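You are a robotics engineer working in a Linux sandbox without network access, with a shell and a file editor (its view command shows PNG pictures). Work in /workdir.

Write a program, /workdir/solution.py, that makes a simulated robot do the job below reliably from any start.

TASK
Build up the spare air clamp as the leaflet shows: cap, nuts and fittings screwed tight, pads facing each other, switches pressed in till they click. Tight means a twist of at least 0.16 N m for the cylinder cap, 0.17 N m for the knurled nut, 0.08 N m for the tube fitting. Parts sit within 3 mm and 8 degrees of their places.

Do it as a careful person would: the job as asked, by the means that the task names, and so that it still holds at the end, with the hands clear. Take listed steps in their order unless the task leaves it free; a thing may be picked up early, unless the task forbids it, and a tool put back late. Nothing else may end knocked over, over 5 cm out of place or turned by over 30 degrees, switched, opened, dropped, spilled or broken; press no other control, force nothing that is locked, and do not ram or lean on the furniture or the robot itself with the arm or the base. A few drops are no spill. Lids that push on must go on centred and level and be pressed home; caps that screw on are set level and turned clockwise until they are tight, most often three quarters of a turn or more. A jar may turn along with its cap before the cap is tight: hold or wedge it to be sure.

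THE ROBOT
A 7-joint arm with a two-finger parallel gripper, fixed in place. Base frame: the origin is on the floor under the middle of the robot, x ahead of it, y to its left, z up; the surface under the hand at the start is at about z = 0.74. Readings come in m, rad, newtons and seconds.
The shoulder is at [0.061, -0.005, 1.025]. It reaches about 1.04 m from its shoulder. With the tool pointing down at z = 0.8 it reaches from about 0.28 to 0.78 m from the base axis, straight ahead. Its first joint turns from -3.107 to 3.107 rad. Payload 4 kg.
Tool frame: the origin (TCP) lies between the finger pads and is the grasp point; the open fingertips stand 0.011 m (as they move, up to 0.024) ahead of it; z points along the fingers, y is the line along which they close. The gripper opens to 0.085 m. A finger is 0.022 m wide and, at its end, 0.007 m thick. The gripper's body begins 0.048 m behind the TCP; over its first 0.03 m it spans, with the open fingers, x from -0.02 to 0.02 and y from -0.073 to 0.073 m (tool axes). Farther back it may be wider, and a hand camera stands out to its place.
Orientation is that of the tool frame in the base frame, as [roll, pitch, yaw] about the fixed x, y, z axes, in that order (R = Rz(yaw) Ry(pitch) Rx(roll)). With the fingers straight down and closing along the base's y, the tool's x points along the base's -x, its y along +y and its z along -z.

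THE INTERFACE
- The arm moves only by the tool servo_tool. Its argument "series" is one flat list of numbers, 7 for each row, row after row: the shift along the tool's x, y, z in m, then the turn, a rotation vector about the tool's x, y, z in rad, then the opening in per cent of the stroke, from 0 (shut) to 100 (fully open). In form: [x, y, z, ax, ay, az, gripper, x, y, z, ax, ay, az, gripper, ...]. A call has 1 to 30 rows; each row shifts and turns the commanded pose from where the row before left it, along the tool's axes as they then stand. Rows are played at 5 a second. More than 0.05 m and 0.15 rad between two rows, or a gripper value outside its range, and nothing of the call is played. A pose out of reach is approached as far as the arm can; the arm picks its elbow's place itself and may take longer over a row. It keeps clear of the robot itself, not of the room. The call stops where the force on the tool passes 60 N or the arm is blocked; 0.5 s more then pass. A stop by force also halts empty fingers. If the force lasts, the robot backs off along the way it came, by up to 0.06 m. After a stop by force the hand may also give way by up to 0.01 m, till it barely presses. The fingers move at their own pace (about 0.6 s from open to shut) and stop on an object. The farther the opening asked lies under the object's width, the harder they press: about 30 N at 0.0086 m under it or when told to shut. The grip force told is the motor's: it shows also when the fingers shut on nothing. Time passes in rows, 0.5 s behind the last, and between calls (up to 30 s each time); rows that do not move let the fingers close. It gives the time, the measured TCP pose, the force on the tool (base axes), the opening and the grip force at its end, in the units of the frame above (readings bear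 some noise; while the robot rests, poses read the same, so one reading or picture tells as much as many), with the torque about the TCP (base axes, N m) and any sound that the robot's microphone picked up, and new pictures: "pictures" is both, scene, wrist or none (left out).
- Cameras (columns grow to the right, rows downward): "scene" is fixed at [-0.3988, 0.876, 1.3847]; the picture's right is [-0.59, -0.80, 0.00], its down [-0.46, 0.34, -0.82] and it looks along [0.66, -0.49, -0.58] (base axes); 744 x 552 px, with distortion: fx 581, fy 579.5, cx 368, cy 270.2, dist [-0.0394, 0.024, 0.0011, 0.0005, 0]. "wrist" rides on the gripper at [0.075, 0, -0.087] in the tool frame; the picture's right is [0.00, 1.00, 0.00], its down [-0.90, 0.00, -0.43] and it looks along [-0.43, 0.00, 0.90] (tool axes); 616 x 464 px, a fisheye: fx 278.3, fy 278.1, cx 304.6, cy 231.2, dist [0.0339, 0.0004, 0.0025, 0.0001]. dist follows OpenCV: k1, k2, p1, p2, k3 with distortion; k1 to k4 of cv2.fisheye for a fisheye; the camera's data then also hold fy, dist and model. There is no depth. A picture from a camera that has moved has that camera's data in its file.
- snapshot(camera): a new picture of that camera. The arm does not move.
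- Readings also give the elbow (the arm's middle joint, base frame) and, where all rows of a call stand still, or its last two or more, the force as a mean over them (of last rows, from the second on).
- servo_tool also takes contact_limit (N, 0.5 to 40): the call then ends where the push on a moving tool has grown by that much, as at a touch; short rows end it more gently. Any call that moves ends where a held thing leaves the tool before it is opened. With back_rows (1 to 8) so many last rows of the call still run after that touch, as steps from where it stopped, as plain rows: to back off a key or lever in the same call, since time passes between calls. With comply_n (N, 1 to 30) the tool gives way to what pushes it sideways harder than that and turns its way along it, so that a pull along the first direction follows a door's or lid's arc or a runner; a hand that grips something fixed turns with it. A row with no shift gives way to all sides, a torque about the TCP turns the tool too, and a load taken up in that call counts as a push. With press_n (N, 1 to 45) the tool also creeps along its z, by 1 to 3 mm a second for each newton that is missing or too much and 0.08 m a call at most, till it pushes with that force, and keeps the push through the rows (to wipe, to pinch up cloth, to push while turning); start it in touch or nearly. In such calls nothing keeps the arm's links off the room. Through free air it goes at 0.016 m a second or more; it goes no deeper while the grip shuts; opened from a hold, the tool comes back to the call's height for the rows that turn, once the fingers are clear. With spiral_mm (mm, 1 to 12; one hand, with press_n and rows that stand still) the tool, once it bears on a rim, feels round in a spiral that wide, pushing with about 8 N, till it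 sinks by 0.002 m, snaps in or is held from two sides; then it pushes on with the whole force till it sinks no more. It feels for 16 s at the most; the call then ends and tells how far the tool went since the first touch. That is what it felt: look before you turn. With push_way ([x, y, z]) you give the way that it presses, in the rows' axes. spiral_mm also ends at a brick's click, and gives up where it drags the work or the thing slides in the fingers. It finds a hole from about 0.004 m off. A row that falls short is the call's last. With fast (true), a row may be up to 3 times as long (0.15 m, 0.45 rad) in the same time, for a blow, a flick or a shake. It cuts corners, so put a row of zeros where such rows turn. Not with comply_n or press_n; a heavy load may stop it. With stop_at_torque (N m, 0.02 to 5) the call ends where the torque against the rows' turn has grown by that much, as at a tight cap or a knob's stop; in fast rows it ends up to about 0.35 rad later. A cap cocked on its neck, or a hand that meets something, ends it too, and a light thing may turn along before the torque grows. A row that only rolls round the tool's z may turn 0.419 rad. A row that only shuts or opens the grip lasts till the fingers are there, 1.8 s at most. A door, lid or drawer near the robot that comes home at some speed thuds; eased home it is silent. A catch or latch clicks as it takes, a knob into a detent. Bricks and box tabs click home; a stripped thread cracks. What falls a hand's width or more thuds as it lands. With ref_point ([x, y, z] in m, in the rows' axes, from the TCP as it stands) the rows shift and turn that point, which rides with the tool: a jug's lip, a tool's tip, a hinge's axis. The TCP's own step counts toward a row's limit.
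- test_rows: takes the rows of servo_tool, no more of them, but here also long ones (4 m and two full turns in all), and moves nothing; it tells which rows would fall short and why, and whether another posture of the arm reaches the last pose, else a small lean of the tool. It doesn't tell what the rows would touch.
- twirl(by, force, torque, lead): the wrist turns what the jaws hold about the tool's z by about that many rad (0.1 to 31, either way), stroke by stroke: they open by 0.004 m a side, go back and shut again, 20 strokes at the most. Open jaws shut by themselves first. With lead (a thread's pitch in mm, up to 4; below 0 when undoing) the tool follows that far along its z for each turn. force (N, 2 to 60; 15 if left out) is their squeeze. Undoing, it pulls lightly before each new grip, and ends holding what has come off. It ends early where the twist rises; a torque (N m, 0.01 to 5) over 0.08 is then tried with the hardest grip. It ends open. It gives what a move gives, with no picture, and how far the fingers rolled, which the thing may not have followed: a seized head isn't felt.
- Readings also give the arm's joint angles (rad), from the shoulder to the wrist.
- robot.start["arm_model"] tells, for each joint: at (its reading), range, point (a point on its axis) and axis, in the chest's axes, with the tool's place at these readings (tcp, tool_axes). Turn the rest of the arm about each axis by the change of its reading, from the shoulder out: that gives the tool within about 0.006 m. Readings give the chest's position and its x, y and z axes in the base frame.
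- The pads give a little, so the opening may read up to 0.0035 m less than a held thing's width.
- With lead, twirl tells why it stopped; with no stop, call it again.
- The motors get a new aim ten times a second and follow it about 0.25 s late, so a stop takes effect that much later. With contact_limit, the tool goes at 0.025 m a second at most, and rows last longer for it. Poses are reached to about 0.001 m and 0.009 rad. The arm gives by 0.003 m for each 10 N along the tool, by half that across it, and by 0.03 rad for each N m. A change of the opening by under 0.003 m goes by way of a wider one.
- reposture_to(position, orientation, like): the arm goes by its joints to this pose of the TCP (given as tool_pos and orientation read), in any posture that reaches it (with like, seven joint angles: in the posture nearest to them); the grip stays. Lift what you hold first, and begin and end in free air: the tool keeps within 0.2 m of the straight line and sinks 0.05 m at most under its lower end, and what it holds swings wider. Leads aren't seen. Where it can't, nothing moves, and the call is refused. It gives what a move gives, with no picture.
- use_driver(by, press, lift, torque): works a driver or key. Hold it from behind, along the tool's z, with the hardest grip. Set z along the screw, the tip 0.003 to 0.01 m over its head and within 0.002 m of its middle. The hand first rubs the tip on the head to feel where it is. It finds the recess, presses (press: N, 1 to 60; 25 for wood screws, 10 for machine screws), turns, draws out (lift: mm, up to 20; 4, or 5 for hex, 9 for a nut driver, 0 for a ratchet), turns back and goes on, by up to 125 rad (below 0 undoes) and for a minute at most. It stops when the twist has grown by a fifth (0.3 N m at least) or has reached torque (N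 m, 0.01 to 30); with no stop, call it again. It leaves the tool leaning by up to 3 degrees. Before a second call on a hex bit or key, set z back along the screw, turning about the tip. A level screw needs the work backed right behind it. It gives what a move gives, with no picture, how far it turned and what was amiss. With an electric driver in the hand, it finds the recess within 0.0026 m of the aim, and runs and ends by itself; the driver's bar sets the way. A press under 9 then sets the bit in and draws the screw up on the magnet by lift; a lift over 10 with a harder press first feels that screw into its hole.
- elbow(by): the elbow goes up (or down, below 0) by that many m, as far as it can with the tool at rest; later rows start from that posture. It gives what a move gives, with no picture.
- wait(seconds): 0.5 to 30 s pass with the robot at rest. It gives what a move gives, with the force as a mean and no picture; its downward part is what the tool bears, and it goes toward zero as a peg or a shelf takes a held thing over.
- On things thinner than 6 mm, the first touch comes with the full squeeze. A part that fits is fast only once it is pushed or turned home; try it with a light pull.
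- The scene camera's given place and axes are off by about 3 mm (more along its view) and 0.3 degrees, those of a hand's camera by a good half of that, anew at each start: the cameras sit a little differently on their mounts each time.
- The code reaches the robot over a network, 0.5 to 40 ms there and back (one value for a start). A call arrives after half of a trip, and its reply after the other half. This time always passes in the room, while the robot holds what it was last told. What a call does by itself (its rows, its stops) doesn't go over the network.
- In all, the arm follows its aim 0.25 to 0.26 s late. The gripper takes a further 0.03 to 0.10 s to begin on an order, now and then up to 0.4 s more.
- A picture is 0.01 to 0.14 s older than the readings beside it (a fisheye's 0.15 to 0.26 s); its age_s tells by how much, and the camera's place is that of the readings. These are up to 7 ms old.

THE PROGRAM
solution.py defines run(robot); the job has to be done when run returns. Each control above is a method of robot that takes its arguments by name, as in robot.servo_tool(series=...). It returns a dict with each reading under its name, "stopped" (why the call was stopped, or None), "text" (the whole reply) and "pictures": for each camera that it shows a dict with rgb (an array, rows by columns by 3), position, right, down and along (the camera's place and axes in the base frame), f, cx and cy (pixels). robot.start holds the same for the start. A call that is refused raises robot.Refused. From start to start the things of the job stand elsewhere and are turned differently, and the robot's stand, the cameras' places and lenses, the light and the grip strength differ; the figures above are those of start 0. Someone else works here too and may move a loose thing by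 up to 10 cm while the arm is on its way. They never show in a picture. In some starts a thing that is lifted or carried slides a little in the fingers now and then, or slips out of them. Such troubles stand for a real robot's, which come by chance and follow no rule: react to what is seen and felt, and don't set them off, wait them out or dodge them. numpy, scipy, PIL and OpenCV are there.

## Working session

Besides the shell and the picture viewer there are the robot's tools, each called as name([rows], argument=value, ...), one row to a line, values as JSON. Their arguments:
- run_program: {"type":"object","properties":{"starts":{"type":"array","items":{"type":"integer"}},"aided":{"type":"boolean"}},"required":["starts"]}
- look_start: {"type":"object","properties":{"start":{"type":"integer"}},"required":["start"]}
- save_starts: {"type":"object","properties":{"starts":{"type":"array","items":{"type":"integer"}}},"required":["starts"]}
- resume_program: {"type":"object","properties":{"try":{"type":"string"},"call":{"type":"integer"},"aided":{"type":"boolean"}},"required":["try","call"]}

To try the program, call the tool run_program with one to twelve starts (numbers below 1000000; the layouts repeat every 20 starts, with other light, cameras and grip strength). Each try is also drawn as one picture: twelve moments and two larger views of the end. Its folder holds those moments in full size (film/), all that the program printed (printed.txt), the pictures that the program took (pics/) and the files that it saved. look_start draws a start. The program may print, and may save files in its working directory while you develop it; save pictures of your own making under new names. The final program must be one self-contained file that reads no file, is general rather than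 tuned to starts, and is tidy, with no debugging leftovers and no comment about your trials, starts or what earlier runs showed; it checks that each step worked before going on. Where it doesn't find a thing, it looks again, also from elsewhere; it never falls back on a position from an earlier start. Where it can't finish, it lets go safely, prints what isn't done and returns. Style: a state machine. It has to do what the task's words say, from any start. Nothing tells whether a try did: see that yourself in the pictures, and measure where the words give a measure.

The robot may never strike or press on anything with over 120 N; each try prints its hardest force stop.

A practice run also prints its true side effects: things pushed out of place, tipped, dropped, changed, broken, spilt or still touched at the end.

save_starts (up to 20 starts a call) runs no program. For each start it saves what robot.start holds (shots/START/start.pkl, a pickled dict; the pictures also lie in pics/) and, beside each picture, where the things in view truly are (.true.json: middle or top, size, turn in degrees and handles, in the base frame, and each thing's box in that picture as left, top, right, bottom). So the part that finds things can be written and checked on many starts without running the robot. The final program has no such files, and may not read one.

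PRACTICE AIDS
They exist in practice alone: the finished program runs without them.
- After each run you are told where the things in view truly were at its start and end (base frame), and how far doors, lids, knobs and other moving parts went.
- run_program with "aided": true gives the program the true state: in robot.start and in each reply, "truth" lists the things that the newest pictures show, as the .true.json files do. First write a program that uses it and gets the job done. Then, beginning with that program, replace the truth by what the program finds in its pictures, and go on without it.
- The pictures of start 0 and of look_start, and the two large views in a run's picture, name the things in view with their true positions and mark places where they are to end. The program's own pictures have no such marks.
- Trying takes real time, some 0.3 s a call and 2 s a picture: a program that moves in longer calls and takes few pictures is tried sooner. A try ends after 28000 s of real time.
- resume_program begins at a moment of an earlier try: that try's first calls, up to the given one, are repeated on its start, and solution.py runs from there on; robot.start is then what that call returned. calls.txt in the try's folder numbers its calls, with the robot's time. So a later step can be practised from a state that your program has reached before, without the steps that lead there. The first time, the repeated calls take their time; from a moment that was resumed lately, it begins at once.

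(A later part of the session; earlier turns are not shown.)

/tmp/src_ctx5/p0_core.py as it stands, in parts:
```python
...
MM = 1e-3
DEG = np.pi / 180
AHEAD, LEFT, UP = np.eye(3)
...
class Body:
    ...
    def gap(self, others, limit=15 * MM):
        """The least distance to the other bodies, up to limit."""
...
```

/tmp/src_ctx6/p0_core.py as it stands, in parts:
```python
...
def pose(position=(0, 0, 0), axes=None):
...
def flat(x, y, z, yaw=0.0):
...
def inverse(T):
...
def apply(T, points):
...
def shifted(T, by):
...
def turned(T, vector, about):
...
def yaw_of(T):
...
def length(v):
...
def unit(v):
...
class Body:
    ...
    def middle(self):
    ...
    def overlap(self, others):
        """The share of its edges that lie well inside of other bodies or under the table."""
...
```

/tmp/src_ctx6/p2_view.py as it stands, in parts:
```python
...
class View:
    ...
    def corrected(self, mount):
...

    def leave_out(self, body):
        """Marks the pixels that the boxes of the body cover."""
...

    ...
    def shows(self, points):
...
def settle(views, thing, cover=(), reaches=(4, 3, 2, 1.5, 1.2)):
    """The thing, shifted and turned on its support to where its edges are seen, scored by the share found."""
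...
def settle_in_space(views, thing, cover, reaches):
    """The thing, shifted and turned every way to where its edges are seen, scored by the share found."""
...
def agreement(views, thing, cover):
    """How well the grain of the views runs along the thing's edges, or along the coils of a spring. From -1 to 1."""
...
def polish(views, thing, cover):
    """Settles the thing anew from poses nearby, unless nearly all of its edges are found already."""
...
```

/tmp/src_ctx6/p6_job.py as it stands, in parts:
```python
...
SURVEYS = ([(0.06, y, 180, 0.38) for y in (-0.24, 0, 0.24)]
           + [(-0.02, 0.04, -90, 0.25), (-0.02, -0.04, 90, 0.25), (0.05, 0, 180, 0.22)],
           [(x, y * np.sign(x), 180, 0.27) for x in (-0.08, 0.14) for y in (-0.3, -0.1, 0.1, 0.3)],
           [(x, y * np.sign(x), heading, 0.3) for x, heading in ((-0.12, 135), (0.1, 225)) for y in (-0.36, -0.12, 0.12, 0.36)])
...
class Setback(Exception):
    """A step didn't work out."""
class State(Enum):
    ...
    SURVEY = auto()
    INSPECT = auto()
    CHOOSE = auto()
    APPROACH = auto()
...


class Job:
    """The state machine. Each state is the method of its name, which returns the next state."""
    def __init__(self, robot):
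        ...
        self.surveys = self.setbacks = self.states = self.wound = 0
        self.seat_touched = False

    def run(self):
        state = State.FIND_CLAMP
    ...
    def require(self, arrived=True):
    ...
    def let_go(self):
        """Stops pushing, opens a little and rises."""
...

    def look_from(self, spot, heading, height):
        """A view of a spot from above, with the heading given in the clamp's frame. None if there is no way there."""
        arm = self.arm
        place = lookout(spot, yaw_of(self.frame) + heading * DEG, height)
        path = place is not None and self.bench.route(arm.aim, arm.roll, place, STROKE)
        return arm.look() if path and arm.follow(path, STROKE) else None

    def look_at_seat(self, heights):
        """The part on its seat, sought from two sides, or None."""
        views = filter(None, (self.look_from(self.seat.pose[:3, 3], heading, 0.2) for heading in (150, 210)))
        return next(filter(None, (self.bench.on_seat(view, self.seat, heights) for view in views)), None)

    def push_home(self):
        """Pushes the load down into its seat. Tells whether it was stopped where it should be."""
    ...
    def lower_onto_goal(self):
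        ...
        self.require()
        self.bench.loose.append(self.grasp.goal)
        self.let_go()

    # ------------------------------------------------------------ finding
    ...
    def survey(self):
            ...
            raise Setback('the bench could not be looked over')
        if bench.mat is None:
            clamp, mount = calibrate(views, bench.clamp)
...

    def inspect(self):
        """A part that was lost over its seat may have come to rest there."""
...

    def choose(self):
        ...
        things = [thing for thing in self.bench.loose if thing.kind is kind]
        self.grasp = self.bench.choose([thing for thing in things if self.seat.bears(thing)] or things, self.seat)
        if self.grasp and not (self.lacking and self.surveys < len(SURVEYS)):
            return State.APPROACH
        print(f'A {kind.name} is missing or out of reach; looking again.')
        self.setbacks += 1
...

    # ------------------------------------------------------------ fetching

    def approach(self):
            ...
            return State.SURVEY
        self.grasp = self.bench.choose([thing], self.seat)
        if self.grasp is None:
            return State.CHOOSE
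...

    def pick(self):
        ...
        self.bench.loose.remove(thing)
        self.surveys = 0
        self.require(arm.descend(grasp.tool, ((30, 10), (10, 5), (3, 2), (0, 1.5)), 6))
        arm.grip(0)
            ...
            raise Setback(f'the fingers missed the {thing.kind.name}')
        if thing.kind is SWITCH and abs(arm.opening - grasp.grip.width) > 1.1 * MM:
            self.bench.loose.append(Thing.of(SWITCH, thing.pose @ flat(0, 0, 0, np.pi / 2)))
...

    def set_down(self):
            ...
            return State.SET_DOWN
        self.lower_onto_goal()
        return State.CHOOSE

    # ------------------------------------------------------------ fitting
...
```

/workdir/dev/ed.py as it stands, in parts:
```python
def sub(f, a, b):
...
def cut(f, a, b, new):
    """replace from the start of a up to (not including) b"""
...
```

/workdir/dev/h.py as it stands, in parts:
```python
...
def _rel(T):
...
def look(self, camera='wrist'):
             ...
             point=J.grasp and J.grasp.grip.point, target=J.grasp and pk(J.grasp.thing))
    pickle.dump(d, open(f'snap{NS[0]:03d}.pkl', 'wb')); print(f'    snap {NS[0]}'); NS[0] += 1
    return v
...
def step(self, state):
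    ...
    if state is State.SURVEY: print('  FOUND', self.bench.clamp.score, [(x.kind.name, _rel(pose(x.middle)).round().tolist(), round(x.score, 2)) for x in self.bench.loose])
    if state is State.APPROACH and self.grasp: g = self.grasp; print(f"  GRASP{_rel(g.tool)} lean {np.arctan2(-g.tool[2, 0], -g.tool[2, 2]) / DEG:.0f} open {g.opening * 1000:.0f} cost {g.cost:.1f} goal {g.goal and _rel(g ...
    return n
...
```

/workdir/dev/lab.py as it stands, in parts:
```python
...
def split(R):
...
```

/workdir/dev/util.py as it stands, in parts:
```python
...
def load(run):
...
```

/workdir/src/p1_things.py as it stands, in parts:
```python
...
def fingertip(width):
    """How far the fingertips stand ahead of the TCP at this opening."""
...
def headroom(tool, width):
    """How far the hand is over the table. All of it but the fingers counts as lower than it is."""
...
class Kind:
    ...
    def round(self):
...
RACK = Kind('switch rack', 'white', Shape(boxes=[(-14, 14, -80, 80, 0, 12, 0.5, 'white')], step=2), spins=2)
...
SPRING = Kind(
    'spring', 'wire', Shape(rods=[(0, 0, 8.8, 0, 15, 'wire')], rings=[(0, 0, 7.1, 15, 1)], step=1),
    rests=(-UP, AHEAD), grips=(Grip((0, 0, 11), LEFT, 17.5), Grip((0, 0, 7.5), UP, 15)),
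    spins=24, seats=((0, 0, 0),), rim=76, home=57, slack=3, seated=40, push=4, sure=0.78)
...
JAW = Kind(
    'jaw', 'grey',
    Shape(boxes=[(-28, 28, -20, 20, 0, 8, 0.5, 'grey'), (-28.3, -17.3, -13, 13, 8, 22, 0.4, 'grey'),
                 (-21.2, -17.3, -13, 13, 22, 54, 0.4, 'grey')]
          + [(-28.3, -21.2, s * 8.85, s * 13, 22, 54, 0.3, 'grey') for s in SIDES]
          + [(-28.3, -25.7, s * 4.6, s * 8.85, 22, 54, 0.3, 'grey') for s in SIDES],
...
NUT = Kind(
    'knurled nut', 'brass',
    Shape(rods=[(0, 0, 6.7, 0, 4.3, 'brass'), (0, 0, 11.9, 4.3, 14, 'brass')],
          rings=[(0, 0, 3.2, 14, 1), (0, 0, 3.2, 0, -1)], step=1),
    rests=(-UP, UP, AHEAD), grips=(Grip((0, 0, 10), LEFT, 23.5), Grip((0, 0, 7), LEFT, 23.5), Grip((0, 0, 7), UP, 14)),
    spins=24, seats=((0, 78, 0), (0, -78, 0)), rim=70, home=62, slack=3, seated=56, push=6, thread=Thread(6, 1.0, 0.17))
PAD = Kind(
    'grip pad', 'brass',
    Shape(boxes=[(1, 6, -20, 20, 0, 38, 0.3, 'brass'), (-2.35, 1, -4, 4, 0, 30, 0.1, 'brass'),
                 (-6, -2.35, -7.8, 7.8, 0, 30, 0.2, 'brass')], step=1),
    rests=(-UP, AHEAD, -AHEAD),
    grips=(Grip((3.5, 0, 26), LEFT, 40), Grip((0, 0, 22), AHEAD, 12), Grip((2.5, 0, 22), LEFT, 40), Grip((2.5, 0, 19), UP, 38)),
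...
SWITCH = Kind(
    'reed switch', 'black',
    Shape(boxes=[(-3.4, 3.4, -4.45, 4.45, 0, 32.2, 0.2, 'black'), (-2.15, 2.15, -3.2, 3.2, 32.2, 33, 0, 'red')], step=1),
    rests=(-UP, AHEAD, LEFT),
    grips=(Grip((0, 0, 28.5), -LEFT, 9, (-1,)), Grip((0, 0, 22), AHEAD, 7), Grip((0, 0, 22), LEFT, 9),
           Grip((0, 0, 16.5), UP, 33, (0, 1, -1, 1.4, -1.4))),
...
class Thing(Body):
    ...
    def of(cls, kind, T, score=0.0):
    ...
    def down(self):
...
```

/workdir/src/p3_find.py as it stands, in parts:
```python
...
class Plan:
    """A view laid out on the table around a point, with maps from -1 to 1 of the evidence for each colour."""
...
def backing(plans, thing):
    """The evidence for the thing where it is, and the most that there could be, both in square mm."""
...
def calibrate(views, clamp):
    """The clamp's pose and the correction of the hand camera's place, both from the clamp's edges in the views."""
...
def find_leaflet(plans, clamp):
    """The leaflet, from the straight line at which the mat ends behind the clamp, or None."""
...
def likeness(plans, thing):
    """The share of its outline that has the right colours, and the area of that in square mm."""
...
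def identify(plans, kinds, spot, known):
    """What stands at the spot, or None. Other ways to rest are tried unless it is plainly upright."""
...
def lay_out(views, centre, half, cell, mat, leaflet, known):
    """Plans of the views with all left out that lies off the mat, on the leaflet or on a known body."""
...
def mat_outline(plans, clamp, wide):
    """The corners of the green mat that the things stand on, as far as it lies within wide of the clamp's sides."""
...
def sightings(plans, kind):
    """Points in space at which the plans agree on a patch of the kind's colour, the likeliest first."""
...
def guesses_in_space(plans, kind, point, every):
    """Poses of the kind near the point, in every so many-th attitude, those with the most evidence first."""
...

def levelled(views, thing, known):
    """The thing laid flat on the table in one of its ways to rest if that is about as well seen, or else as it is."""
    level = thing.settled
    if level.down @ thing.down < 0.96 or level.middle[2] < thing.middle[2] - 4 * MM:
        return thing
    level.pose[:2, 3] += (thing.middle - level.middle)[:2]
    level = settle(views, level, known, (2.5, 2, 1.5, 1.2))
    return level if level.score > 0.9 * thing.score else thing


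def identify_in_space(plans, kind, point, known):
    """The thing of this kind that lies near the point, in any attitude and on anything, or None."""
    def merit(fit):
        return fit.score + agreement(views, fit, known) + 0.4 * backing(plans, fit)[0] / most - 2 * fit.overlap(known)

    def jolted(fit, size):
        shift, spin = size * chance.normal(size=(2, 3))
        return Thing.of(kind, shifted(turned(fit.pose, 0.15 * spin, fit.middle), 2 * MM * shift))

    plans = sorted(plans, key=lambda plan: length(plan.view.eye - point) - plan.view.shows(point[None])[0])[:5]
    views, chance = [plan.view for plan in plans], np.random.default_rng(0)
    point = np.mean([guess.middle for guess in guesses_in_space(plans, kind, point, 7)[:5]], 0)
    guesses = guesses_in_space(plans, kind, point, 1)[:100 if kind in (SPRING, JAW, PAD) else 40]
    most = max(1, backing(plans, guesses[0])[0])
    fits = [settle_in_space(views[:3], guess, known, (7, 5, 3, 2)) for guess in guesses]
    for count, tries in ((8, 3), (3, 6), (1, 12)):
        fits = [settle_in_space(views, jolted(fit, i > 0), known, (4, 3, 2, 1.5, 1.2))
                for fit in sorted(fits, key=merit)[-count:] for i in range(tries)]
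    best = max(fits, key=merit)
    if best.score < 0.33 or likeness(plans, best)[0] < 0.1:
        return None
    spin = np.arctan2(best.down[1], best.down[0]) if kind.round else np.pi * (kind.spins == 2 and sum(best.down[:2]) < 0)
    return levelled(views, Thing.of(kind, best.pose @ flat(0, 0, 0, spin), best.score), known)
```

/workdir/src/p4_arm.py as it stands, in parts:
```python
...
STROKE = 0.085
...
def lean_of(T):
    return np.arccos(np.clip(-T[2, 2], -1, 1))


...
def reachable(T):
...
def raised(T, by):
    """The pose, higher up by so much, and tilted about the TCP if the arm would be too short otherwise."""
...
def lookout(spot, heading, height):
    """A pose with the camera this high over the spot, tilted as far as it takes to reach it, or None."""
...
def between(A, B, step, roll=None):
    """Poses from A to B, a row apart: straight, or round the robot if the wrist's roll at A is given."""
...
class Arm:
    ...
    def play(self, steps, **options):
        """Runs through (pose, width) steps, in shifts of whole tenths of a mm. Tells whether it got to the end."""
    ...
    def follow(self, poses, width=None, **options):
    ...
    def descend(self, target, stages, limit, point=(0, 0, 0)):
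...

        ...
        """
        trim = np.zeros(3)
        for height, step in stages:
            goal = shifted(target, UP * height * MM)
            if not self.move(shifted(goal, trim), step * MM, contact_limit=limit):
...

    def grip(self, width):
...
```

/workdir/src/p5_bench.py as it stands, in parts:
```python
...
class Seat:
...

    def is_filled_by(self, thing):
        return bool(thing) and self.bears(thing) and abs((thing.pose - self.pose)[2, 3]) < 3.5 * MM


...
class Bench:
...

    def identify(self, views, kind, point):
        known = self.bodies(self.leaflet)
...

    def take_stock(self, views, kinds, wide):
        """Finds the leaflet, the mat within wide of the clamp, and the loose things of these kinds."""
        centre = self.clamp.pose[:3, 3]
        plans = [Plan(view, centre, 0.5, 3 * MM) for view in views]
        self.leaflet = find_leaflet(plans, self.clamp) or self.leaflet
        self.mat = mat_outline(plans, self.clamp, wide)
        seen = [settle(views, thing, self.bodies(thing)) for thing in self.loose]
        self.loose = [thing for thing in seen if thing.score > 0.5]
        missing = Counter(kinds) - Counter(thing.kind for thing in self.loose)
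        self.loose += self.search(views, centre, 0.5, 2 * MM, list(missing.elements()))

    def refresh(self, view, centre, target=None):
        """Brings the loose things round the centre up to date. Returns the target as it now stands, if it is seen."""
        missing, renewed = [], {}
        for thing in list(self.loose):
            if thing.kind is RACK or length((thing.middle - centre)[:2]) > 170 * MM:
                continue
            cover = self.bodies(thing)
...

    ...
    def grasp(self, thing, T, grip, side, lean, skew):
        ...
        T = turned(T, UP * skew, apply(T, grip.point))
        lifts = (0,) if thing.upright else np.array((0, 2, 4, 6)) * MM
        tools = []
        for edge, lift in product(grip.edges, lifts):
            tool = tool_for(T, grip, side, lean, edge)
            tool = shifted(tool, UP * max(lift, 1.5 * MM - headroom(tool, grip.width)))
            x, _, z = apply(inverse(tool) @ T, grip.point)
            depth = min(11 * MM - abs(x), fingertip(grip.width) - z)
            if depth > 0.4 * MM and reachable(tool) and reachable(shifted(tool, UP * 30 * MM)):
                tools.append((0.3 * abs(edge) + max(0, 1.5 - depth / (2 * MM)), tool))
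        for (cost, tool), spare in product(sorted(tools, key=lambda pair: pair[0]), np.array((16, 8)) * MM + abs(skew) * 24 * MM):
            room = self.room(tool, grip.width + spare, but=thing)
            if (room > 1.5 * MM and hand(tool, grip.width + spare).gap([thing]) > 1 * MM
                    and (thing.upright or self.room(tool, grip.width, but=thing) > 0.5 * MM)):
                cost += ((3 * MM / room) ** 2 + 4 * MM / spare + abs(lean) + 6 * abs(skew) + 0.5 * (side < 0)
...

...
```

View /workdir/v/a.png

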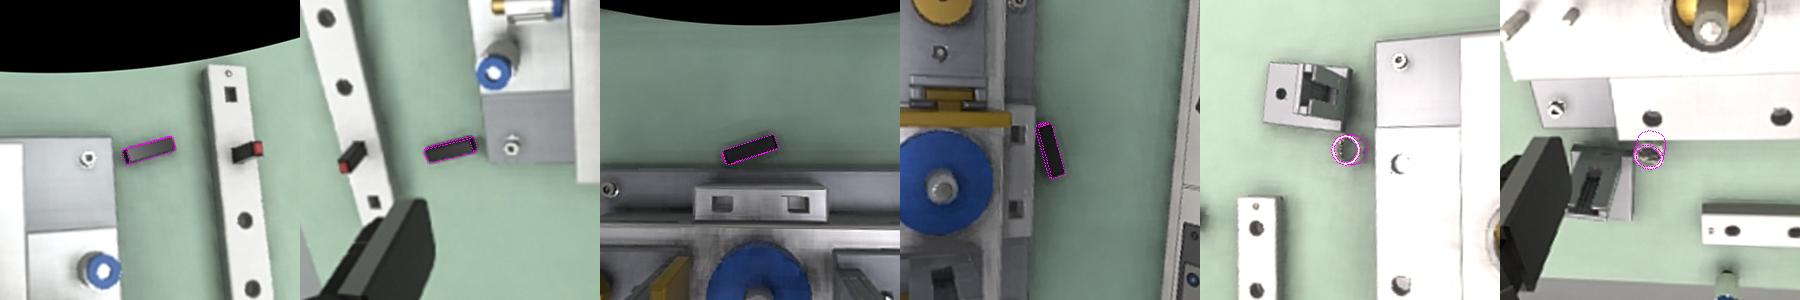

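```bash
cd /workdir; cat > /tmp/e3.py <<'E'
exec(open('/workdir/dev/ed.py').read())
cut('p3_find.py', "def levelled(", None, '''def levelled(views, thing, known):
    """The thing laid flat on the table in one of its ways to rest, unless it is better seen as leaning on something."""
    level = thing.settled
    if level.down @ thing.down < 0.9 or level.middle[2] < thing.middle[2] - 5 * MM:
        return thing
    level.pose[:2, 3] += (thing.middle - level.middle)[:2]
    level = polish(views, settle(views, level, known, (2.5, 2, 1.5, 1.2)), known)
    return level if level.score > (0.9 if thing.gap(known) < 4 * MM else 0.6) * thing.score else thing


def identify_in_space(plans, kind, point, known, expected=None):
    """The thing of this kind that lies near the point, in any attitude and on anything, or None.

    An expected thing is taken unless another pose suits the views clearly better.
    """
    def merit(fit):
        return fit.score + agreement(views, fit, known) + 0.4 * backing(plans, fit)[0] / most - 2 * fit.overlap(known)

    def jolted(fit, size):
        shift, spin = chance.normal(size=(2, 3))
        return Thing.of(kind, shifted(turned(fit.pose, 70 * size * spin, fit.middle), size * shift))

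    plans = sorted(plans, key=lambda plan: length(plan.view.eye - point) - plan.view.shows(point[None])[0])[:7]
    views, chance = [plan.view for plan in plans[:5]], np.random.default_rng(0)
    point = np.mean([guess.middle for guess in guesses_in_space(plans, kind, point, 7)[:5]], 0)
    guesses = guesses_in_space(plans, kind, point, 1)[:100 if kind in (SPRING, JAW, PAD) else 40]
    most = max(1, backing(plans, guesses[0])[0])
    fits = [settle_in_space(views[:3], guess, known, (7, 5, 3, 2)) for guess in guesses]
    for count, tries, size in ((8, 5, 3.5 * MM), (3, 6, 2 * MM), (1, 12, 2 * MM)):
        fits = [settle_in_space(views, jolted(fit, size * (i > 0)), known, (4, 3, 2, 1.5, 1.2))
                for fit in sorted(fits, key=merit)[-count:] for i in range(tries)]
    best = max(fits, key=merit)
    if expected and merit(expected := polish(views, settle(views, expected, known), known)) > merit(best) - 0.08:
        best = expected
    if best.score < 0.33 or likeness(plans, best)[0] < 0.1:
        return None
    if best is expected:
        return best
    spin = np.arctan2(best.down[1], best.down[0]) if kind.round else np.pi * (kind.spins == 2 and sum(best.down[:2]) < 0)
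    return levelled(views, Thing.of(kind, best.pose @ flat(0, 0, 0, spin), best.score), known)


''')
cut('p5_bench.py', "    def identify(self", "    def take_stock", '''    def identify(self, views, kind, point, expected):
        known = self.bodies(self.leaflet)
        plans = lay_out(views, point, 0.2, 1.5 * MM, self.mat, self.leaflet, known)
        return identify_in_space(plans, kind, point, known, expected)

''')
cut('p5_bench.py', "    def take_stock(self", "    def refresh(", '''    def take_stock(self, views, kinds, wide):
        """Finds the leaflet, the mat within wide of the clamp, and the loose things of these kinds.

        Returns those that are not where one was known to be.
        """
        centre, before = self.clamp.pose[:3, 3], self.loose
        plans = [Plan(view, centre, 0.5, 3 * MM) for view in views]
        self.leaflet = find_leaflet(plans, self.clamp) or self.leaflet
        self.mat = mat_outline(plans, self.clamp, wide)
        seen = [settle(views, thing, self.bodies(thing)) for thing in before]
        self.loose = [thing for thing in seen if thing.score > 0.5]
        missing = Counter(kinds) - Counter(thing.kind for thing in self.loose)
        self.loose += self.search(views, centre, 0.5, 2 * MM, list(missing.elements()))
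        return [thing for thing in self.loose
                if not (thing.upright and any(length(thing.middle - old.middle) < 2 * MM for old in before))]

''')
sub('p5_bench.py', '''    def is_filled_by(self, thing):''', '''    def may_hold(self, thing):
        """Whether the thing looks as if it had slid in."""
        off = (thing.pose - self.at(self.kind.home))[:3, 3]
        return thing.down[2] < -0.97 and length(off[:2]) < 4 * MM and off[2] < (self.kind.slack + 1) * MM

    def is_filled_by(self, thing):''')

sub('p6_job.py', "PECKS = ", '''CLOSE_LOOKS = ((0.07, 0, 180), (-0.02, 0.08, 180), (-0.02, -0.08, 180), (-0.06, 0, 0), (0, 0.07, -90), (0, -0.07, 90))
PECKS = ''')
sub('p6_job.py', "    INSPECT = auto()\n", "    EXAMINE = auto()\n    INSPECT = auto()\n")
sub('p6_job.py', '''        self.seat_touched = False

    def run(self):''', '''        self.first_views, self.views, self.doubtful, self.examined = [], [], [], []
        self.seat_touched = False

    def run(self):''')
cut('p6_job.py', "    def look_from(", "    def look_at_seat", '''    def look_from(self, spot, heading, height):
        """A view of a spot from above, with the heading given in the clamp's frame. None if there is no way there."""
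        arm = self.arm
        place = lookout(spot, yaw_of(self.frame) + heading * DEG, height)
        path = place is not None and self.bench.route(arm.aim, arm.roll, place, STROKE)
        return arm.look() if path and arm.follow(path, STROKE) else None

    def look_round(self, point):
        """Up to four close views of a point."""
        views = (self.look_from(point + self.frame[:3, :3] @ (x, y, 0), heading, 0.18) for x, y, heading in CLOSE_LOOKS)
        return list(islice(filter(None, views), 4))

''')
cut('p6_job.py', "        if bench.mat is None:", "    def inspect", '''        if not self.first_views:
            clamp, mount = calibrate(views, bench.clamp)
            if clamp.score < 0.35:
                raise Setback('the clamp body is not seen clearly')
            bench.clamp, arm.camera = clamp, arm.camera @ mount
            views = [view.corrected(mount) for view in views]
        new = bench.take_stock(views, [RACK] + [kind for kind, _ in self.todo], 0.33 + 0.04 * min(self.surveys, 3))
        if not self.first_views:
            self.first_views = views
            return State.CHOOSE
        self.views = [view.against(self.first_views) for view in views]
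        self.doubtful = [thing for thing in new if thing.kind is self.todo[0][0]]
        return State.EXAMINE

    def examine(self):
        """Makes sure how a part lies that has fallen or been turned over, and seeks one that isn't found yet."""
        bench, kind = self.bench, self.todo[0][0]
        bench.loose = [thing for thing in bench.loose if thing not in self.doubtful]
        places = [(thing.middle, thing) for thing in self.doubtful]
        if self.views and self.lacking:
            places += [(point, None) for point in bench.sightings(self.views, kind)]
        self.examined, unsure = [], []
        for point, expected in places:
            if not self.lacking or any(length(point - thing.middle) < 25 * MM for thing in self.examined + unsure):
                continue
            thing = bench.identify(self.look_round(point) + self.views, kind, point, expected)
            if thing and self.seat_touched and self.seat.may_hold(thing):
                return State.INSPECT
            if thing and thing.score > 0.55:
                self.examined.append(thing)
                bench.loose.append(thing)
            elif thing:
                unsure.append(thing)
        if self.lacking and unsure:
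            self.examined.append(max(unsure, key=lambda thing: thing.score))
            bench.loose.append(self.examined[-1])
        return State.INSPECT if self.seat_touched and self.lacking else State.CHOOSE

''')
cut('p6_job.py', "        self.grasp = self.bench.choose([thing for thing in things if self.seat.bears", "        print(f'A {kind.name} is missing", '''        urgent = [thing for thing in things if self.seat.bears(thing)] or [thing for thing in things if thing in self.examined]
        self.grasp = self.bench.choose(urgent or things, self.seat)
        if self.grasp and not (self.lacking and self.surveys < len(SURVEYS)):
            return State.PICK if self.grasp.thing in self.examined else State.APPROACH
''')
sub('p6_job.py', '''        self.surveys = 0
        self.require(arm.descend''', '''        self.surveys, self.views = 0, []
        self.require(arm.descend''')
sub('p6_job.py', "        self.bench.loose.append(self.grasp.goal)\n        self.let_go()\n", "        self.doubtful = [self.grasp.goal.settled]\n        self.bench.loose += self.doubtful\n        self.let_go()\n")
sub('p6_job.py', '''        self.lower_onto_goal()
        return State.CHOOSE
''', '''        self.lower_onto_goal()
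        return State.CHOOSE if self.grasp.thing.upright and goal.upright else State.EXAMINE
''')
sub('p2_view.py', '''    def leave_out(self, body):''', '''    def against(self, earlier):
        """The view, paired with the one of these that was taken from the same place."""
        view = copy(self)
        view.before = next((old for old in earlier if length(old.eye - self.eye) < 6 * MM), None)
        return view

    def leave_out(self, body):''')
sub('p5_bench.py', '''    def identify(self, views, kind, point, expected):''', '''    def identify(self, views, kind, point, expected=None):''')
E
python3 /tmp/e3.py; grep -n "DROP\|left the fingers" runs/021*/printed.txt runs/020*/printed.txt | head; sed -n 1,400p runs/021_start5/printed.txt | grep -n -A8 "^PICK" | head -30
```

```text
runs/020_start6/printed.txt:54:align: the piston has left the fingers
runs/020_start6/printed.txt:90:pick: the piston has left the fingers
runs/020_start6/printed.txt:302:pick: the knurled nut has left the fingers
runs/020_start6/printed.txt:529:pick: the grip pad has left the fingers
22:PICK piston t62
23-    t64 n5 p[-151.6   67.7  132.8] e[ 0.2 -1.   0. ] F[0.1, 0.3, -0.4] Tz0.01 o28.4/0.1 
24-    t67 n5 p[-150.5   68.5   87.8] e[0.5 0.3 0. ] F[-0.3, -0.3, -0.2] Tz0.01 o28.4/0.0 
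25-    t68 n4 p[-151.3   69.1   67.1] e[-0.2  0.4 -0.7] F[1.3, 0.1, -0.7] Tz0.03 o28.4/0.0 
26-    t69 n4 p[-151.2   68.9   61.4] e[-0.4  0.4  0.1] F[-0.8, 0.1, 0.0] Tz-0.01 o28.4/0.1 
27-    t70 n3 p[-152.3   68.2   57.7] e[-0.9 -0.7 -0.2] F[-0.2, 0.6, 0.2] Tz-0.04 o28.4/0.0 
28-    t72 n1 p[-152.2   68.    57.6] e[-0.7 -0.8 -0.3] F[-0.1, 0.5, -0.5] Tz-0.05 o12.2/32.2 
29-    t73 n7 p[-152.3   68.   133.2] foot[-151.5   68.8   75.6] e[-0.8 -0.9  0.3] F[0.3, -0.2, -1.7] Tz0.01 o12.2/32.2 
30-ALIGN piston t73
--
66:PICK spring t116
67-    t118 n5 p[-183.8  125.9  102.9] e[-0.6  1.2 -0.8] F[0.0, 0.3, -0.2] Tz0.02 o33.2/0.1 
68-    t120 n5 p[-183.4  125.6   58.2] e[-0.2  1.3 -0.5] F[0.7, -0.3, 0.6] Tz0.02 o33.2/0.0 
69-    t122 n4 p[-185.3  124.1   39.7] e[-0.5 -0.1  0.6] F[0.1, -0.6, 0.4] Tz-0.01 o33.2/0.0 
70-    t123 n4 p[-184.3  124.9   30.6] e[-0.6  0.4 -0.9] F[0.1, -0.7, 0.2] Tz0.01 o33.2/0.1 
71-    t124 n2 p[-185.3  123.7   29.7] e[-0.7 -1.   0.4] F[-0.5, 0.3, -0.1] Tz-0.01 o33.2/0.0 
72-    t125 n1 p[-185.3  123.7   29.8] e[-0.7 -1.   0.5] F[-0.1, 0.5, -0.9] Tz0.0 o18.1/31.9 
73-    t127 n7 p[-185.8  123.7  105.4] foot[-184.8  124.8   75.6] e[-1.  -1.3  1.1] F[0.0, -0.7, 0.0] Tz0.02 o18.1/31.8 
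74-ALIGN spring t127
--
97:PICK cylinder cap t150
98-    t152 n5 p[-119.1  237.2  101.2] e[-0.3  0.   0.5] F[-0.2, -0.7, -0.3] Tz-0.01 o62.1/0.0 
99-    t154 n5 p[-119.6  236.4   55.5] e[-0.1 -0.9 -0.2] F[-0.2, -0.7, 0.3] Tz-0.01 o62.1/0.1 
100-    t155 n4 p[-119.6  237.3   35.4] e[-0.8 -1.  -0.4] F[-0.2, -0.3, -0.6] Tz0.01 o62.1/0.1 
101-    t157 n4 p[-117.7  237.1   29.3] e[0.1 0.  0.3] F[-0.8, -0.2, -0.7] Tz0.0 o62.1/0.0 
102-    t158 n3 p[-119.8  236.1   25.7] e[-0.1 -1.6  0.2] F[-0.3, 0.3, -0.6] Tz-0.02 o62.1/0.1 
103-    t159 n1 p[-119.3  236.9   25.9] e[-0.4 -0.7  0.4] F[0.9, -1.0, -0.1] Tz-0.03 o46.0/31.7 
104-    t161 n7 p[-119.1  237.7   98.9] foot[-118.9  237.9   73. ] e[-0.8  0.  -1.6] F[0.2, 0.6, -0.5] Tz0.01 o46.0/31.9 
105-ALIGN cylinder cap t161
--
```

```bash
cd /workdir; cat > /tmp/e4.py <<'E'
exec(open('/workdir/dev/ed.py').read())
cut('p6_job.py', "    def examine(self):", "    # ------------------------------------------------------------ fetching", '''    def examine(self):
        """Makes sure how a part lies that has fallen or been turned over, and seeks one that isn't found yet."""
        bench, kind = self.bench, self.todo[0][0]
        bench.loose = [thing for thing in bench.loose if thing not in self.doubtful]
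        places = [(thing.middle, thing) for thing in self.doubtful]
        if self.views and self.lacking:
            places += [(point, None) for point in bench.sightings(self.views, kind)]
        self.finds = []
        for point, expected in places:
            if not self.lacking or any(length(point - thing.middle) < 25 * MM for thing in self.finds):
                continue
            views = self.look_round(point) + self.views
            if thing := len(views) > 1 and bench.identify(views, kind, point, expected):
                if self.seat_touched and self.seat.may_hold(thing):
                    return State.INSPECT
                self.finds.append(thing)
                self.examined.append(thing)
                bench.loose += [thing] if thing.score > 0.55 else []
        return State.INSPECT if self.lacking else State.CHOOSE

    def inspect(self):
        """A part that is still missing may have come to rest in its seat. If not, the best of the poor finds is tried."""
        kind = self.todo[0][0]
        seen = self.seat_touched and self.look_at_seat([kind.seated] if kind is SPRING else {kind.seated, kind.home})
        self.seat_touched = False
        if seen and kind is SPRING:
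            return State.CHECK
        poor = sorted((thing for thing in self.finds if thing not in self.bench.loose), key=lambda thing: thing.score)
        self.bench.loose += [seen] if seen else poor[-1:]
        return State.CHOOSE

    def choose(self):
        if not self.todo:
            return State.PARK
        kind, index = self.todo[0]
        self.seat = self.bench.seat(kind, index)
        things = [thing for thing in self.bench.loose if thing.kind is kind]
        self.doubtful = [thing for thing in things if not thing.upright and thing not in self.examined]
        if self.doubtful:
            return State.EXAMINE
        urgent = list(filter(self.seat.bears, things)) or [thing for thing in things if thing in self.examined]
        self.grasp = self.bench.choose(urgent or things, self.seat)
        if self.grasp and not (self.lacking and self.surveys < len(SURVEYS)):
            return State.PICK if self.grasp.thing in self.examined else State.APPROACH
        print(f'A {kind.name} is missing or out of reach; looking again.')
        self.setbacks += 1
        return State.SURVEY

''')
sub('p6_job.py', "self.first_views, self.views, self.doubtful, self.examined = [], [], [], []", "self.first_views, self.views, self.doubtful, self.finds, self.examined = [], [], [], [], []")
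sub('p6_job.py', "        self.grasp = self.bench.choose([thing], self.seat)\n", "        self.grasp = self.bench.choose([thing], self.seat) if thing.upright else None\n")
sub('p6_job.py', "if thing.kind is SWITCH and abs(", "if thing.kind is SWITCH and not grasp.goal and abs(")
sub('p4_arm.py', '''        trim = np.zeros(3)
        for height, step in stages:
            goal = shifted(target, UP * height * MM)''', '''        trim, up = np.zeros(3), unit(UP - target[2, 1] * target[:3, 1])
        for height, step in stages:
            goal = shifted(target, up * height * MM)''')
sub('p5_bench.py', '''        lifts = (0,) if thing.upright else np.array((0, 2, 4, 6)) * MM
        tools = []
        for edge, lift in product(grip.edges, lifts):
            tool = tool_for(T, grip, side, lean, edge)
            tool = shifted(tool, UP * max(lift, 1.5 * MM - headroom(tool, grip.width)))
            x, _, z = apply(inverse(tool) @ T, grip.point)
            depth = min(11 * MM - abs(x), fingertip(grip.width) - z)
            if depth > 0.4 * MM and reachable(tool) and reachable(shifted(tool, UP * 30 * MM)):
                tools.append((0.3 * abs(edge) + max(0, 1.5 - depth / (2 * MM)), tool))
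''', '''        tools = []
        for edge in grip.edges:
            low = tool_for(T, grip, side, lean, edge)
            if not (reachable(low) and reachable(shifted(low, UP * 30 * MM))):
                continue
            least = max(0, 1.5 * MM - headroom(low, grip.width))
            for lift in least + np.array((0,) if thing.upright else (0, 2, 4, 6)) * MM:
                tool = shifted(low, UP * lift)
                x, _, z = apply(inverse(tool) @ T, grip.point)
                if (depth := min(11 * MM - abs(x), fingertip(grip.width) - z)) > 0.4 * MM:
                    tools.append((0.3 * abs(edge) + 50 * lift + max(0, 1.5 - depth / (2 * MM)), tool))
''')
E
python3 /tmp/e4.py; cat >> dev/h.py <<'E'
_id = Bench.identify
def identify_(self, views, kind, point, expected=None):
    t = time.process_time(); r = _id(self, views, kind, point, expected)
    tr = [x for d in TRUTH[-4:] for x in d or [] if 'centre' in x and x['name'].split()[-1] == kind.name.split()[-1]]
    tr = min(tr, key=lambda x: length(np.array(x['centre']) - point), default=None)
    print(f"  IDENT {kind.name} n{len(views)} at{_rel(pose(point)).round()} exp {expected and round(expected.score, 2)} -> " + (f"{_rel(pose(r.middle)).round()} tilt {np.arccos(np.clip(r.pose[2, 2], -1, 1)) / DEG:.1f} score {r.score:.2f}" if r else 'NONE')
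          + (f" | true err{((r.middle if r else point) - tr['centre']) * 1000} tilt {tr.get('tilt')}" if tr else '') + f" cpu {time.process_time() - t:.0f}")
    return r
Bench.identify = identify_
TRUTH = []
E
python3 - <<'E'
s=open('/workdir/dev/h.py').read()
s=s.replace("    pickle.dump(d, open(f'snap","    TRUTH.append(got[0].get('truth')); pickle.dump(d, open(f'snap")
s=s.replace("""if state is State.APPROACH and self.grasp: g = self.grasp; print(f"  GRASP{_rel(g.tool)} lean {np.arctan2(-g.tool[2, 0], -g.tool[2, 2]) / DEG:.0f} open {g.opening * 1000:.0f} cost {g.cost:.1f} goal {g.goal and _rel(g.goal.pose)}")""",
"""if n is State.PICK:
        g = self.grasp; L = lambda T: round(np.arctan2(-T[2, 0], -T[2, 2]) / DEG); x, _, z = apply(g.hold, g.grip.point)
        print(f"  GRASP{_rel(g.tool).round()} g{[k is g.grip for k in g.thing.kind.grips].index(True)} l{L(g.tool)} r{np.arcsin(g.tool[2, 1]) / DEG:.0f} d{min(11 - abs(x) * 1000, (fingertip(g.grip.width) - z) * 1000):.1f} open {g.opening * 1000:.0f} cost {g.cost:.1f} cpu {time.process_time() - t:.0f}"
              + (f" goal {_rel(pose(g.goal.middle)).round()} l{L(g.goal.pose @ inverse(g.hold))} t{np.arccos(np.clip(g.goal.pose[2, 2], -1, 1)) / DEG:.0f}" if g.goal else ''))""")
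s=s.replace("    return n\nJob.step","    open('progress.txt', 'a').write(f'{state.name} {k and k[0].name} {time.process_time():.0f}\\n')\n    return n\nJob.step")
open('/workdir/dev/h.py','w').write(s)
E
cat > dev/e9.py <<'E'


# ---- practice: let most parts go once, late in the lift or early on the way; skip what is not got back
_rng = np.random.default_rng(); _dropped = {}; _travel, _rise = Job.travel, Job.rise
def _when(self):
    key = self.todo[0] if self.todo else None
    if key not in _dropped: _dropped[key] = _rng.choice(['none', 'lift', 'carry'], p=P_DROP)
    return key, _dropped[key]
def _drop(self, path, k):
    key = self.todo[0]; _dropped[key] = 'done'; arm = self.arm
    print(f'  DROP {key[0].name} at', _rel(path[k] @ self.load.pose))
    arm.play([(T, 0 if i < k else self.grasp.grip.width + 5 * MM) for i, T in enumerate(path[:k + 3])]); arm.grip(0); self.require()
def travel(self, goal, width=None):
    if self.load and self.now == 'ALIGN' and _when(self)[1] == 'carry':
        arm = self.arm; path = self.bench.route(arm.aim, arm.roll, goal, arm.opening, self.load)
        return _drop(self, path, int(_rng.uniform(0.05, 0.6) * len(path)))
    _travel(self, goal, width)
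def rise(self, by=HOVER):
    if self.load and self.now == 'PICK' and _when(self)[1] == 'lift':
        first = raised(self.arm.aim, 30 * MM); path = between(self.arm.aim, first, 8 * MM) + between(first, raised(self.arm.aim, by), 20 * MM)
        return _drop(self, path, int(_rng.integers(4, len(path))))
    return _rise(self, by)
Job.travel, Job.rise = travel, rise
_choose = Job.choose
def choose(self):
    if self.todo and (self.setbacks > 5 or self.states > 45):
        kind, i = self.todo.pop(0); print(f'skipped {kind.name}')
        if kind is JAW: self.todo = [k for k in self.todo if k not in ((NUT, i), (PAD, i))]
        self.setbacks = self.states = self.surveys = 0; self.seat_touched = False
    return _choose(self)
Job.choose = choose
P_DROP = (0.2, 0.2, 0.6)
E
./mk.sh dev/e9.py; cat dev/t7.py | head -40; (timeout 560 python3 dev/t13.py "range(0,20,2)" > /tmp/o1 2>&1 & timeout 560 python3 dev/t13.py "range(1,20,2)" > /tmp/o2 2>&1; wait); cat /tmp/o1 /tmp/o2 | sort -n | cut -c1-400
```

```text
__name__ = 'x'
exec(open('/workdir/dev/t5.py').read())
def compare(found, T):
    out = []; rest = list(found)
    for th in T:
        c = [f for f in rest if f.kind is th.kind and length(f.middle - th.middle) < 0.012]
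        if not c: out.append(f'MISS {th.kind.name}'); continue
        f = c[0]; rest.remove(f); e = length(f.middle - th.middle) * 1000
        a = wrap((yaw_of(f.pose) - yaw_of(th.pose)) * th.kind.spins) / th.kind.spins / DEG if th.upright and not th.kind.round else 0
        if f.down @ th.down < 0.99: out.append(f'REST {th.kind.name}')
        elif e > 1.6 or abs(a) > 4: out.append(f'{th.kind.name} {e:.1f}mm {a:.0f}deg')
    return out + [f'FALSE {f.kind.name} {f.middle.round(2)} {f.score:.2f}' for f in rest]
if 'only' not in globals():
  DEBUG = len(sys.argv) > 2
  for n in eval(sys.argv[1]):
    C, G = cal[n]; clamp = Thing.of(CLAMP, C); vs = [view_of(d, G) for d in snaps(n)][:5]; t = time.time()
    lf = Body(LEAFLET, L[n]); mat = mat_outline([Plan(v, C[:2, 3], 0.46, 3 * MM) for v in vs], clamp, 0.37)
    plans = lay_out(vs, C[:2, 3], 0.46, 2 * MM, mat, lf, [clamp])
    found = find_things(plans, [RACK] + [k for k in PARTS for _ in k.seats], [clamp])
    rack = [f for f in found if f.kind is RACK]; found = [f for f in found if f.kind is not RACK]
    print(n, [(apply(inverse(C), r.middle) * 1000).round() for r in rack], compare(found, true_things(n)), round(time.time() - t, 1), {k.name[-6:]: round(min([f.score for f in found if f.kind is k] + [9]), 2) for k in PARTS})
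0 9 s jaw c1.5 ([ 77. 206.  57.] h-157 l-15) 2s -> ([ -58. -254.   57.] h140 l-15)
1 7 s 
2 10 s grip pad c0.8 ([ 187. -210.   39.] h-126 l-15) 4s -> ([  36. -197.   39.] h145 l-15)
3 9 s jaw c1.4 ([ 81. 234.  57.] h-122 l-15) 0s | grip pad c1.0 ([ 86. 135.  40.] h-131 l-7) 3s -> ([  38. -240.   40.] h-169 l-8)
4 5 s 
5 6 s 
6 8 s grip pad c3.2 ([ 57. 122.  44.] h-72 l3) 0s | tube fitting c2.5 ([ -84. -167.   23.] h-126 l-60) 2s -> ([-105. -238.   33.] h-171 l30)
7 12 s jaw c3.4 ([203. 205.  42.] h167 l-38) 2s -> ([-148.  122.   42.] h-172 l-38) | tube fitting c2.4 ([  57. -150.   23.] h-80 l-60) 4s -> ([  54. -197.   33.] h-170 l30)
8 6 s 
9 6 s 
10 8 s jaw c0.7 ([103. 285.  57.] h-148 l-15) 1s -> ([-167.  182.   57.] h-173 l-15)
11 6 s 
12 11 s piston c0.7 ([ 58. 220.  57.] h-144 l-15) 5s -> ([-160.   75.   57.] h-91 l-15)
13 10 s tube fitting c2.4 ([ -31. -160.   23.] h-90 l-60) 4s -> ([ -25. -199.   33.] h-176 l30)
14 7 s jaw c1.2 ([ 30. 242.  55.] h97 l25) 0s
15 7 s 
16 7 s 
17 21 s cylinder cap c1.6 ([166. 273.  26.] h-179 l-30) 3s -> ([-160.  152.   26.] h-93 l-30) | tube fitting c0.8 ([93. 47. 26.] h-178 l-0) 11s -> ([   2. -202.   26.] h133 l-0) | tube fitting c3.5 ([   7. -207.   27.] h133 l38) 1s -> ([  -1. -219.   25.] h-92 l-52)
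18 6 s 
19 6 s 
```

```bash
cd /workdir; (timeout 560 python3 dev/t7.py "range(0,20,2)" > /tmp/o1 2>&1 & timeout 560 python3 dev/t7.py "range(1,20,2)" > /tmp/o2 2>&1; wait); cat /tmp/o1 /tmp/o2 | sort -n | cut -c1-330 | sed 's/array//g'
```

```text
0 [([-160.,  -70.,    6.])] [] 5.3 {'piston': 0.73, 'spring': 0.7, 'er cap': 0.97, 'jaw': 0.7, 'ed nut': 0.89, 'ip pad': 0.85, 'itting': 0.71, 'switch': 0.75}
1 [([-160.,  -70.,    6.])] [] 7.4 {'piston': 0.77, 'spring': 0.64, 'er cap': 0.94, 'jaw': 0.6, 'ed nut': 0.85, 'ip pad': 0.68, 'itting': 0.64, 'switch': 0.74}
2 [([-160.,  -70.,    6.])] ['reed switch 0.3mm 10deg', 'reed switch 0.4mm -12deg'] 13.9 {'piston': 0.56, 'spring': 0.57, 'er cap': 0.94, 'jaw': 0.5, 'ed nut': 0.72, 'ip pad': 0.75, 'itting': 0.48, 'switch': 0.58}
3 [([-165.,  -70.,    6.])] ['reed switch 0.4mm 15deg', 'reed switch 0.3mm 5deg'] 15.7 {'piston': 0.59, 'spring': 0.38, 'er cap': 0.78, 'jaw': 0.47, 'ed nut': 0.67, 'ip pad': 0.63, 'itting': 0.45, 'switch': 0.58}
4 [([-160.,  -70.,    6.])] [] 8.3 {'piston': 0.7, 'spring': 0.54, 'er cap': 0.97, 'jaw': 0.64, 'ed nut': 0.79, 'ip pad': 0.78, 'itting': 0.61, 'switch': 0.72}
5 [([-160.,  -71.,    6.])] ['spring 1.8mm 0deg'] 10.9 {'piston': 0.72, 'spring': 0.6, 'er cap': 0.97, 'jaw': 0.56, 'ed nut': 0.87, 'ip pad': 0.8, 'itting': 0.65, 'switch': 0.71}
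6 [([-160.,  -70.,    6.])] ['reed switch 0.8mm 4deg', 'tube fitting 1.6mm 0deg'] 10.4 {'piston': 0.68, 'spring': 0.63, 'er cap': 0.74, 'jaw': 0.65, 'ed nut': 0.84, 'ip pad': 0.72, 'itting': 0.56, 'switch': 0.7}
7 [([-166.,  -70.,    6.])] [] 8.7 {'piston': 0.81, 'spring': 0.68, 'er cap': 0.91, 'jaw': 0.72, 'ed nut': 0.86, 'ip pad': 0.83, 'itting': 0.6, 'switch': 0.72}
8 [([-160.,  -70.,    6.])] [] 7.2 {'piston': 0.66, 'spring': 0.73, 'er cap': 0.99, 'jaw': 0.69, 'ed nut': 0.88, 'ip pad': 0.77, 'itting': 0.72, 'switch': 0.75}
9 [([-160.,  -70.,    6.])] [] 9.7 {'piston': 0.65, 'spring': 0.6, 'er cap': 0.94, 'jaw': 0.58, 'ed nut': 0.87, 'ip pad': 0.71, 'itting': 0.64, 'switch': 0.72}
10 [([-160.,  -70.,    6.])] [] 9.0 {'piston': 0.7, 'spring': 0.64, 'er cap': 0.95, 'jaw': 0.69, 'ed nut': 0.8, 'ip pad': 0.71, 'itting': 0.67, 'switch': 0.69}
11 [([-160.,  -70.,    6.])] [] 8.7 {'piston': 0.73, 'spring': 0.67, 'er cap': 0.95, 'jaw': 0.63, 'ed nut': 0.85, 'ip pad': 0.75, 'itting': 0.73, 'switch': 0.71}
12 [([-160.,  -70.,    6.])] [] 8.8 {'piston': 0.67, 'spring': 0.85, 'er cap': 0.91, 'jaw': 0.61, 'ed nut': 0.89, 'ip pad': 0.84, 'itting': 0.74, 'switch': 0.72}
13 [([-160.,  -70.,    6.])] ['tube fitting 2.2mm 0deg'] 12.4 {'piston': 0.62, 'spring': 0.52, 'er cap': 0.92, 'jaw': 0.59, 'ed nut': 0.78, 'ip pad': 0.81, 'itting': 0.53, 'switch': 0.61}
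14 [([-160.,  -70.,    6.])] [] 7.3 {'piston': 0.76, 'spring': 0.63, 'er cap': 0.96, 'jaw': 0.64, 'ed nut': 0.87, 'ip pad': 0.79, 'itting': 0.68, 'switch': 0.7}
15 [([-160.,  -70.,    6.])] ['reed switch 0.3mm -8deg'] 14.6 {'piston': 0.63, 'spring': 0.39, 'er cap': 0.79, 'jaw': 0.49, 'ed nut': 0.73, 'ip pad': 0.7, 'itting': 0.42, 'switch': 0.6}
16 [([-160.,  -70.,    6.])] [] 6.9 {'piston': 0.78, 'spring': 0.65, 'er cap': 0.99, 'jaw': 0.71, 'ed nut': 0.89, 'ip pad': 0.77, 'itting': 0.63, 'switch': 0.75}
17 [([-160.,  -70.,    6.])] [] 9.6 {'piston': 0.7, 'spring': 0.63, 'er cap': 0.97, 'jaw': 0.66, 'ed nut': 0.89, 'ip pad': 0.77, 'itting': 0.59, 'switch': 0.71}
18 [([-160.,  -70.,    6.])] [] 8.6 {'piston': 0.7, 'spring': 0.7, 'er cap': 0.94, 'jaw': 0.51, 'ed nut': 0.9, 'ip pad': 0.76, 'itting': 0.64, 'switch': 0.72}
19 [([-160.,  -70.,    6.])] [] 7.9 {'piston': 0.69, 'spring': 0.58, 'er cap': 0.97, 'jaw': 0.61, 'ed nut': 0.86, 'ip pad': 0.87, 'itting': 0.68, 'switch': 0.74}
```

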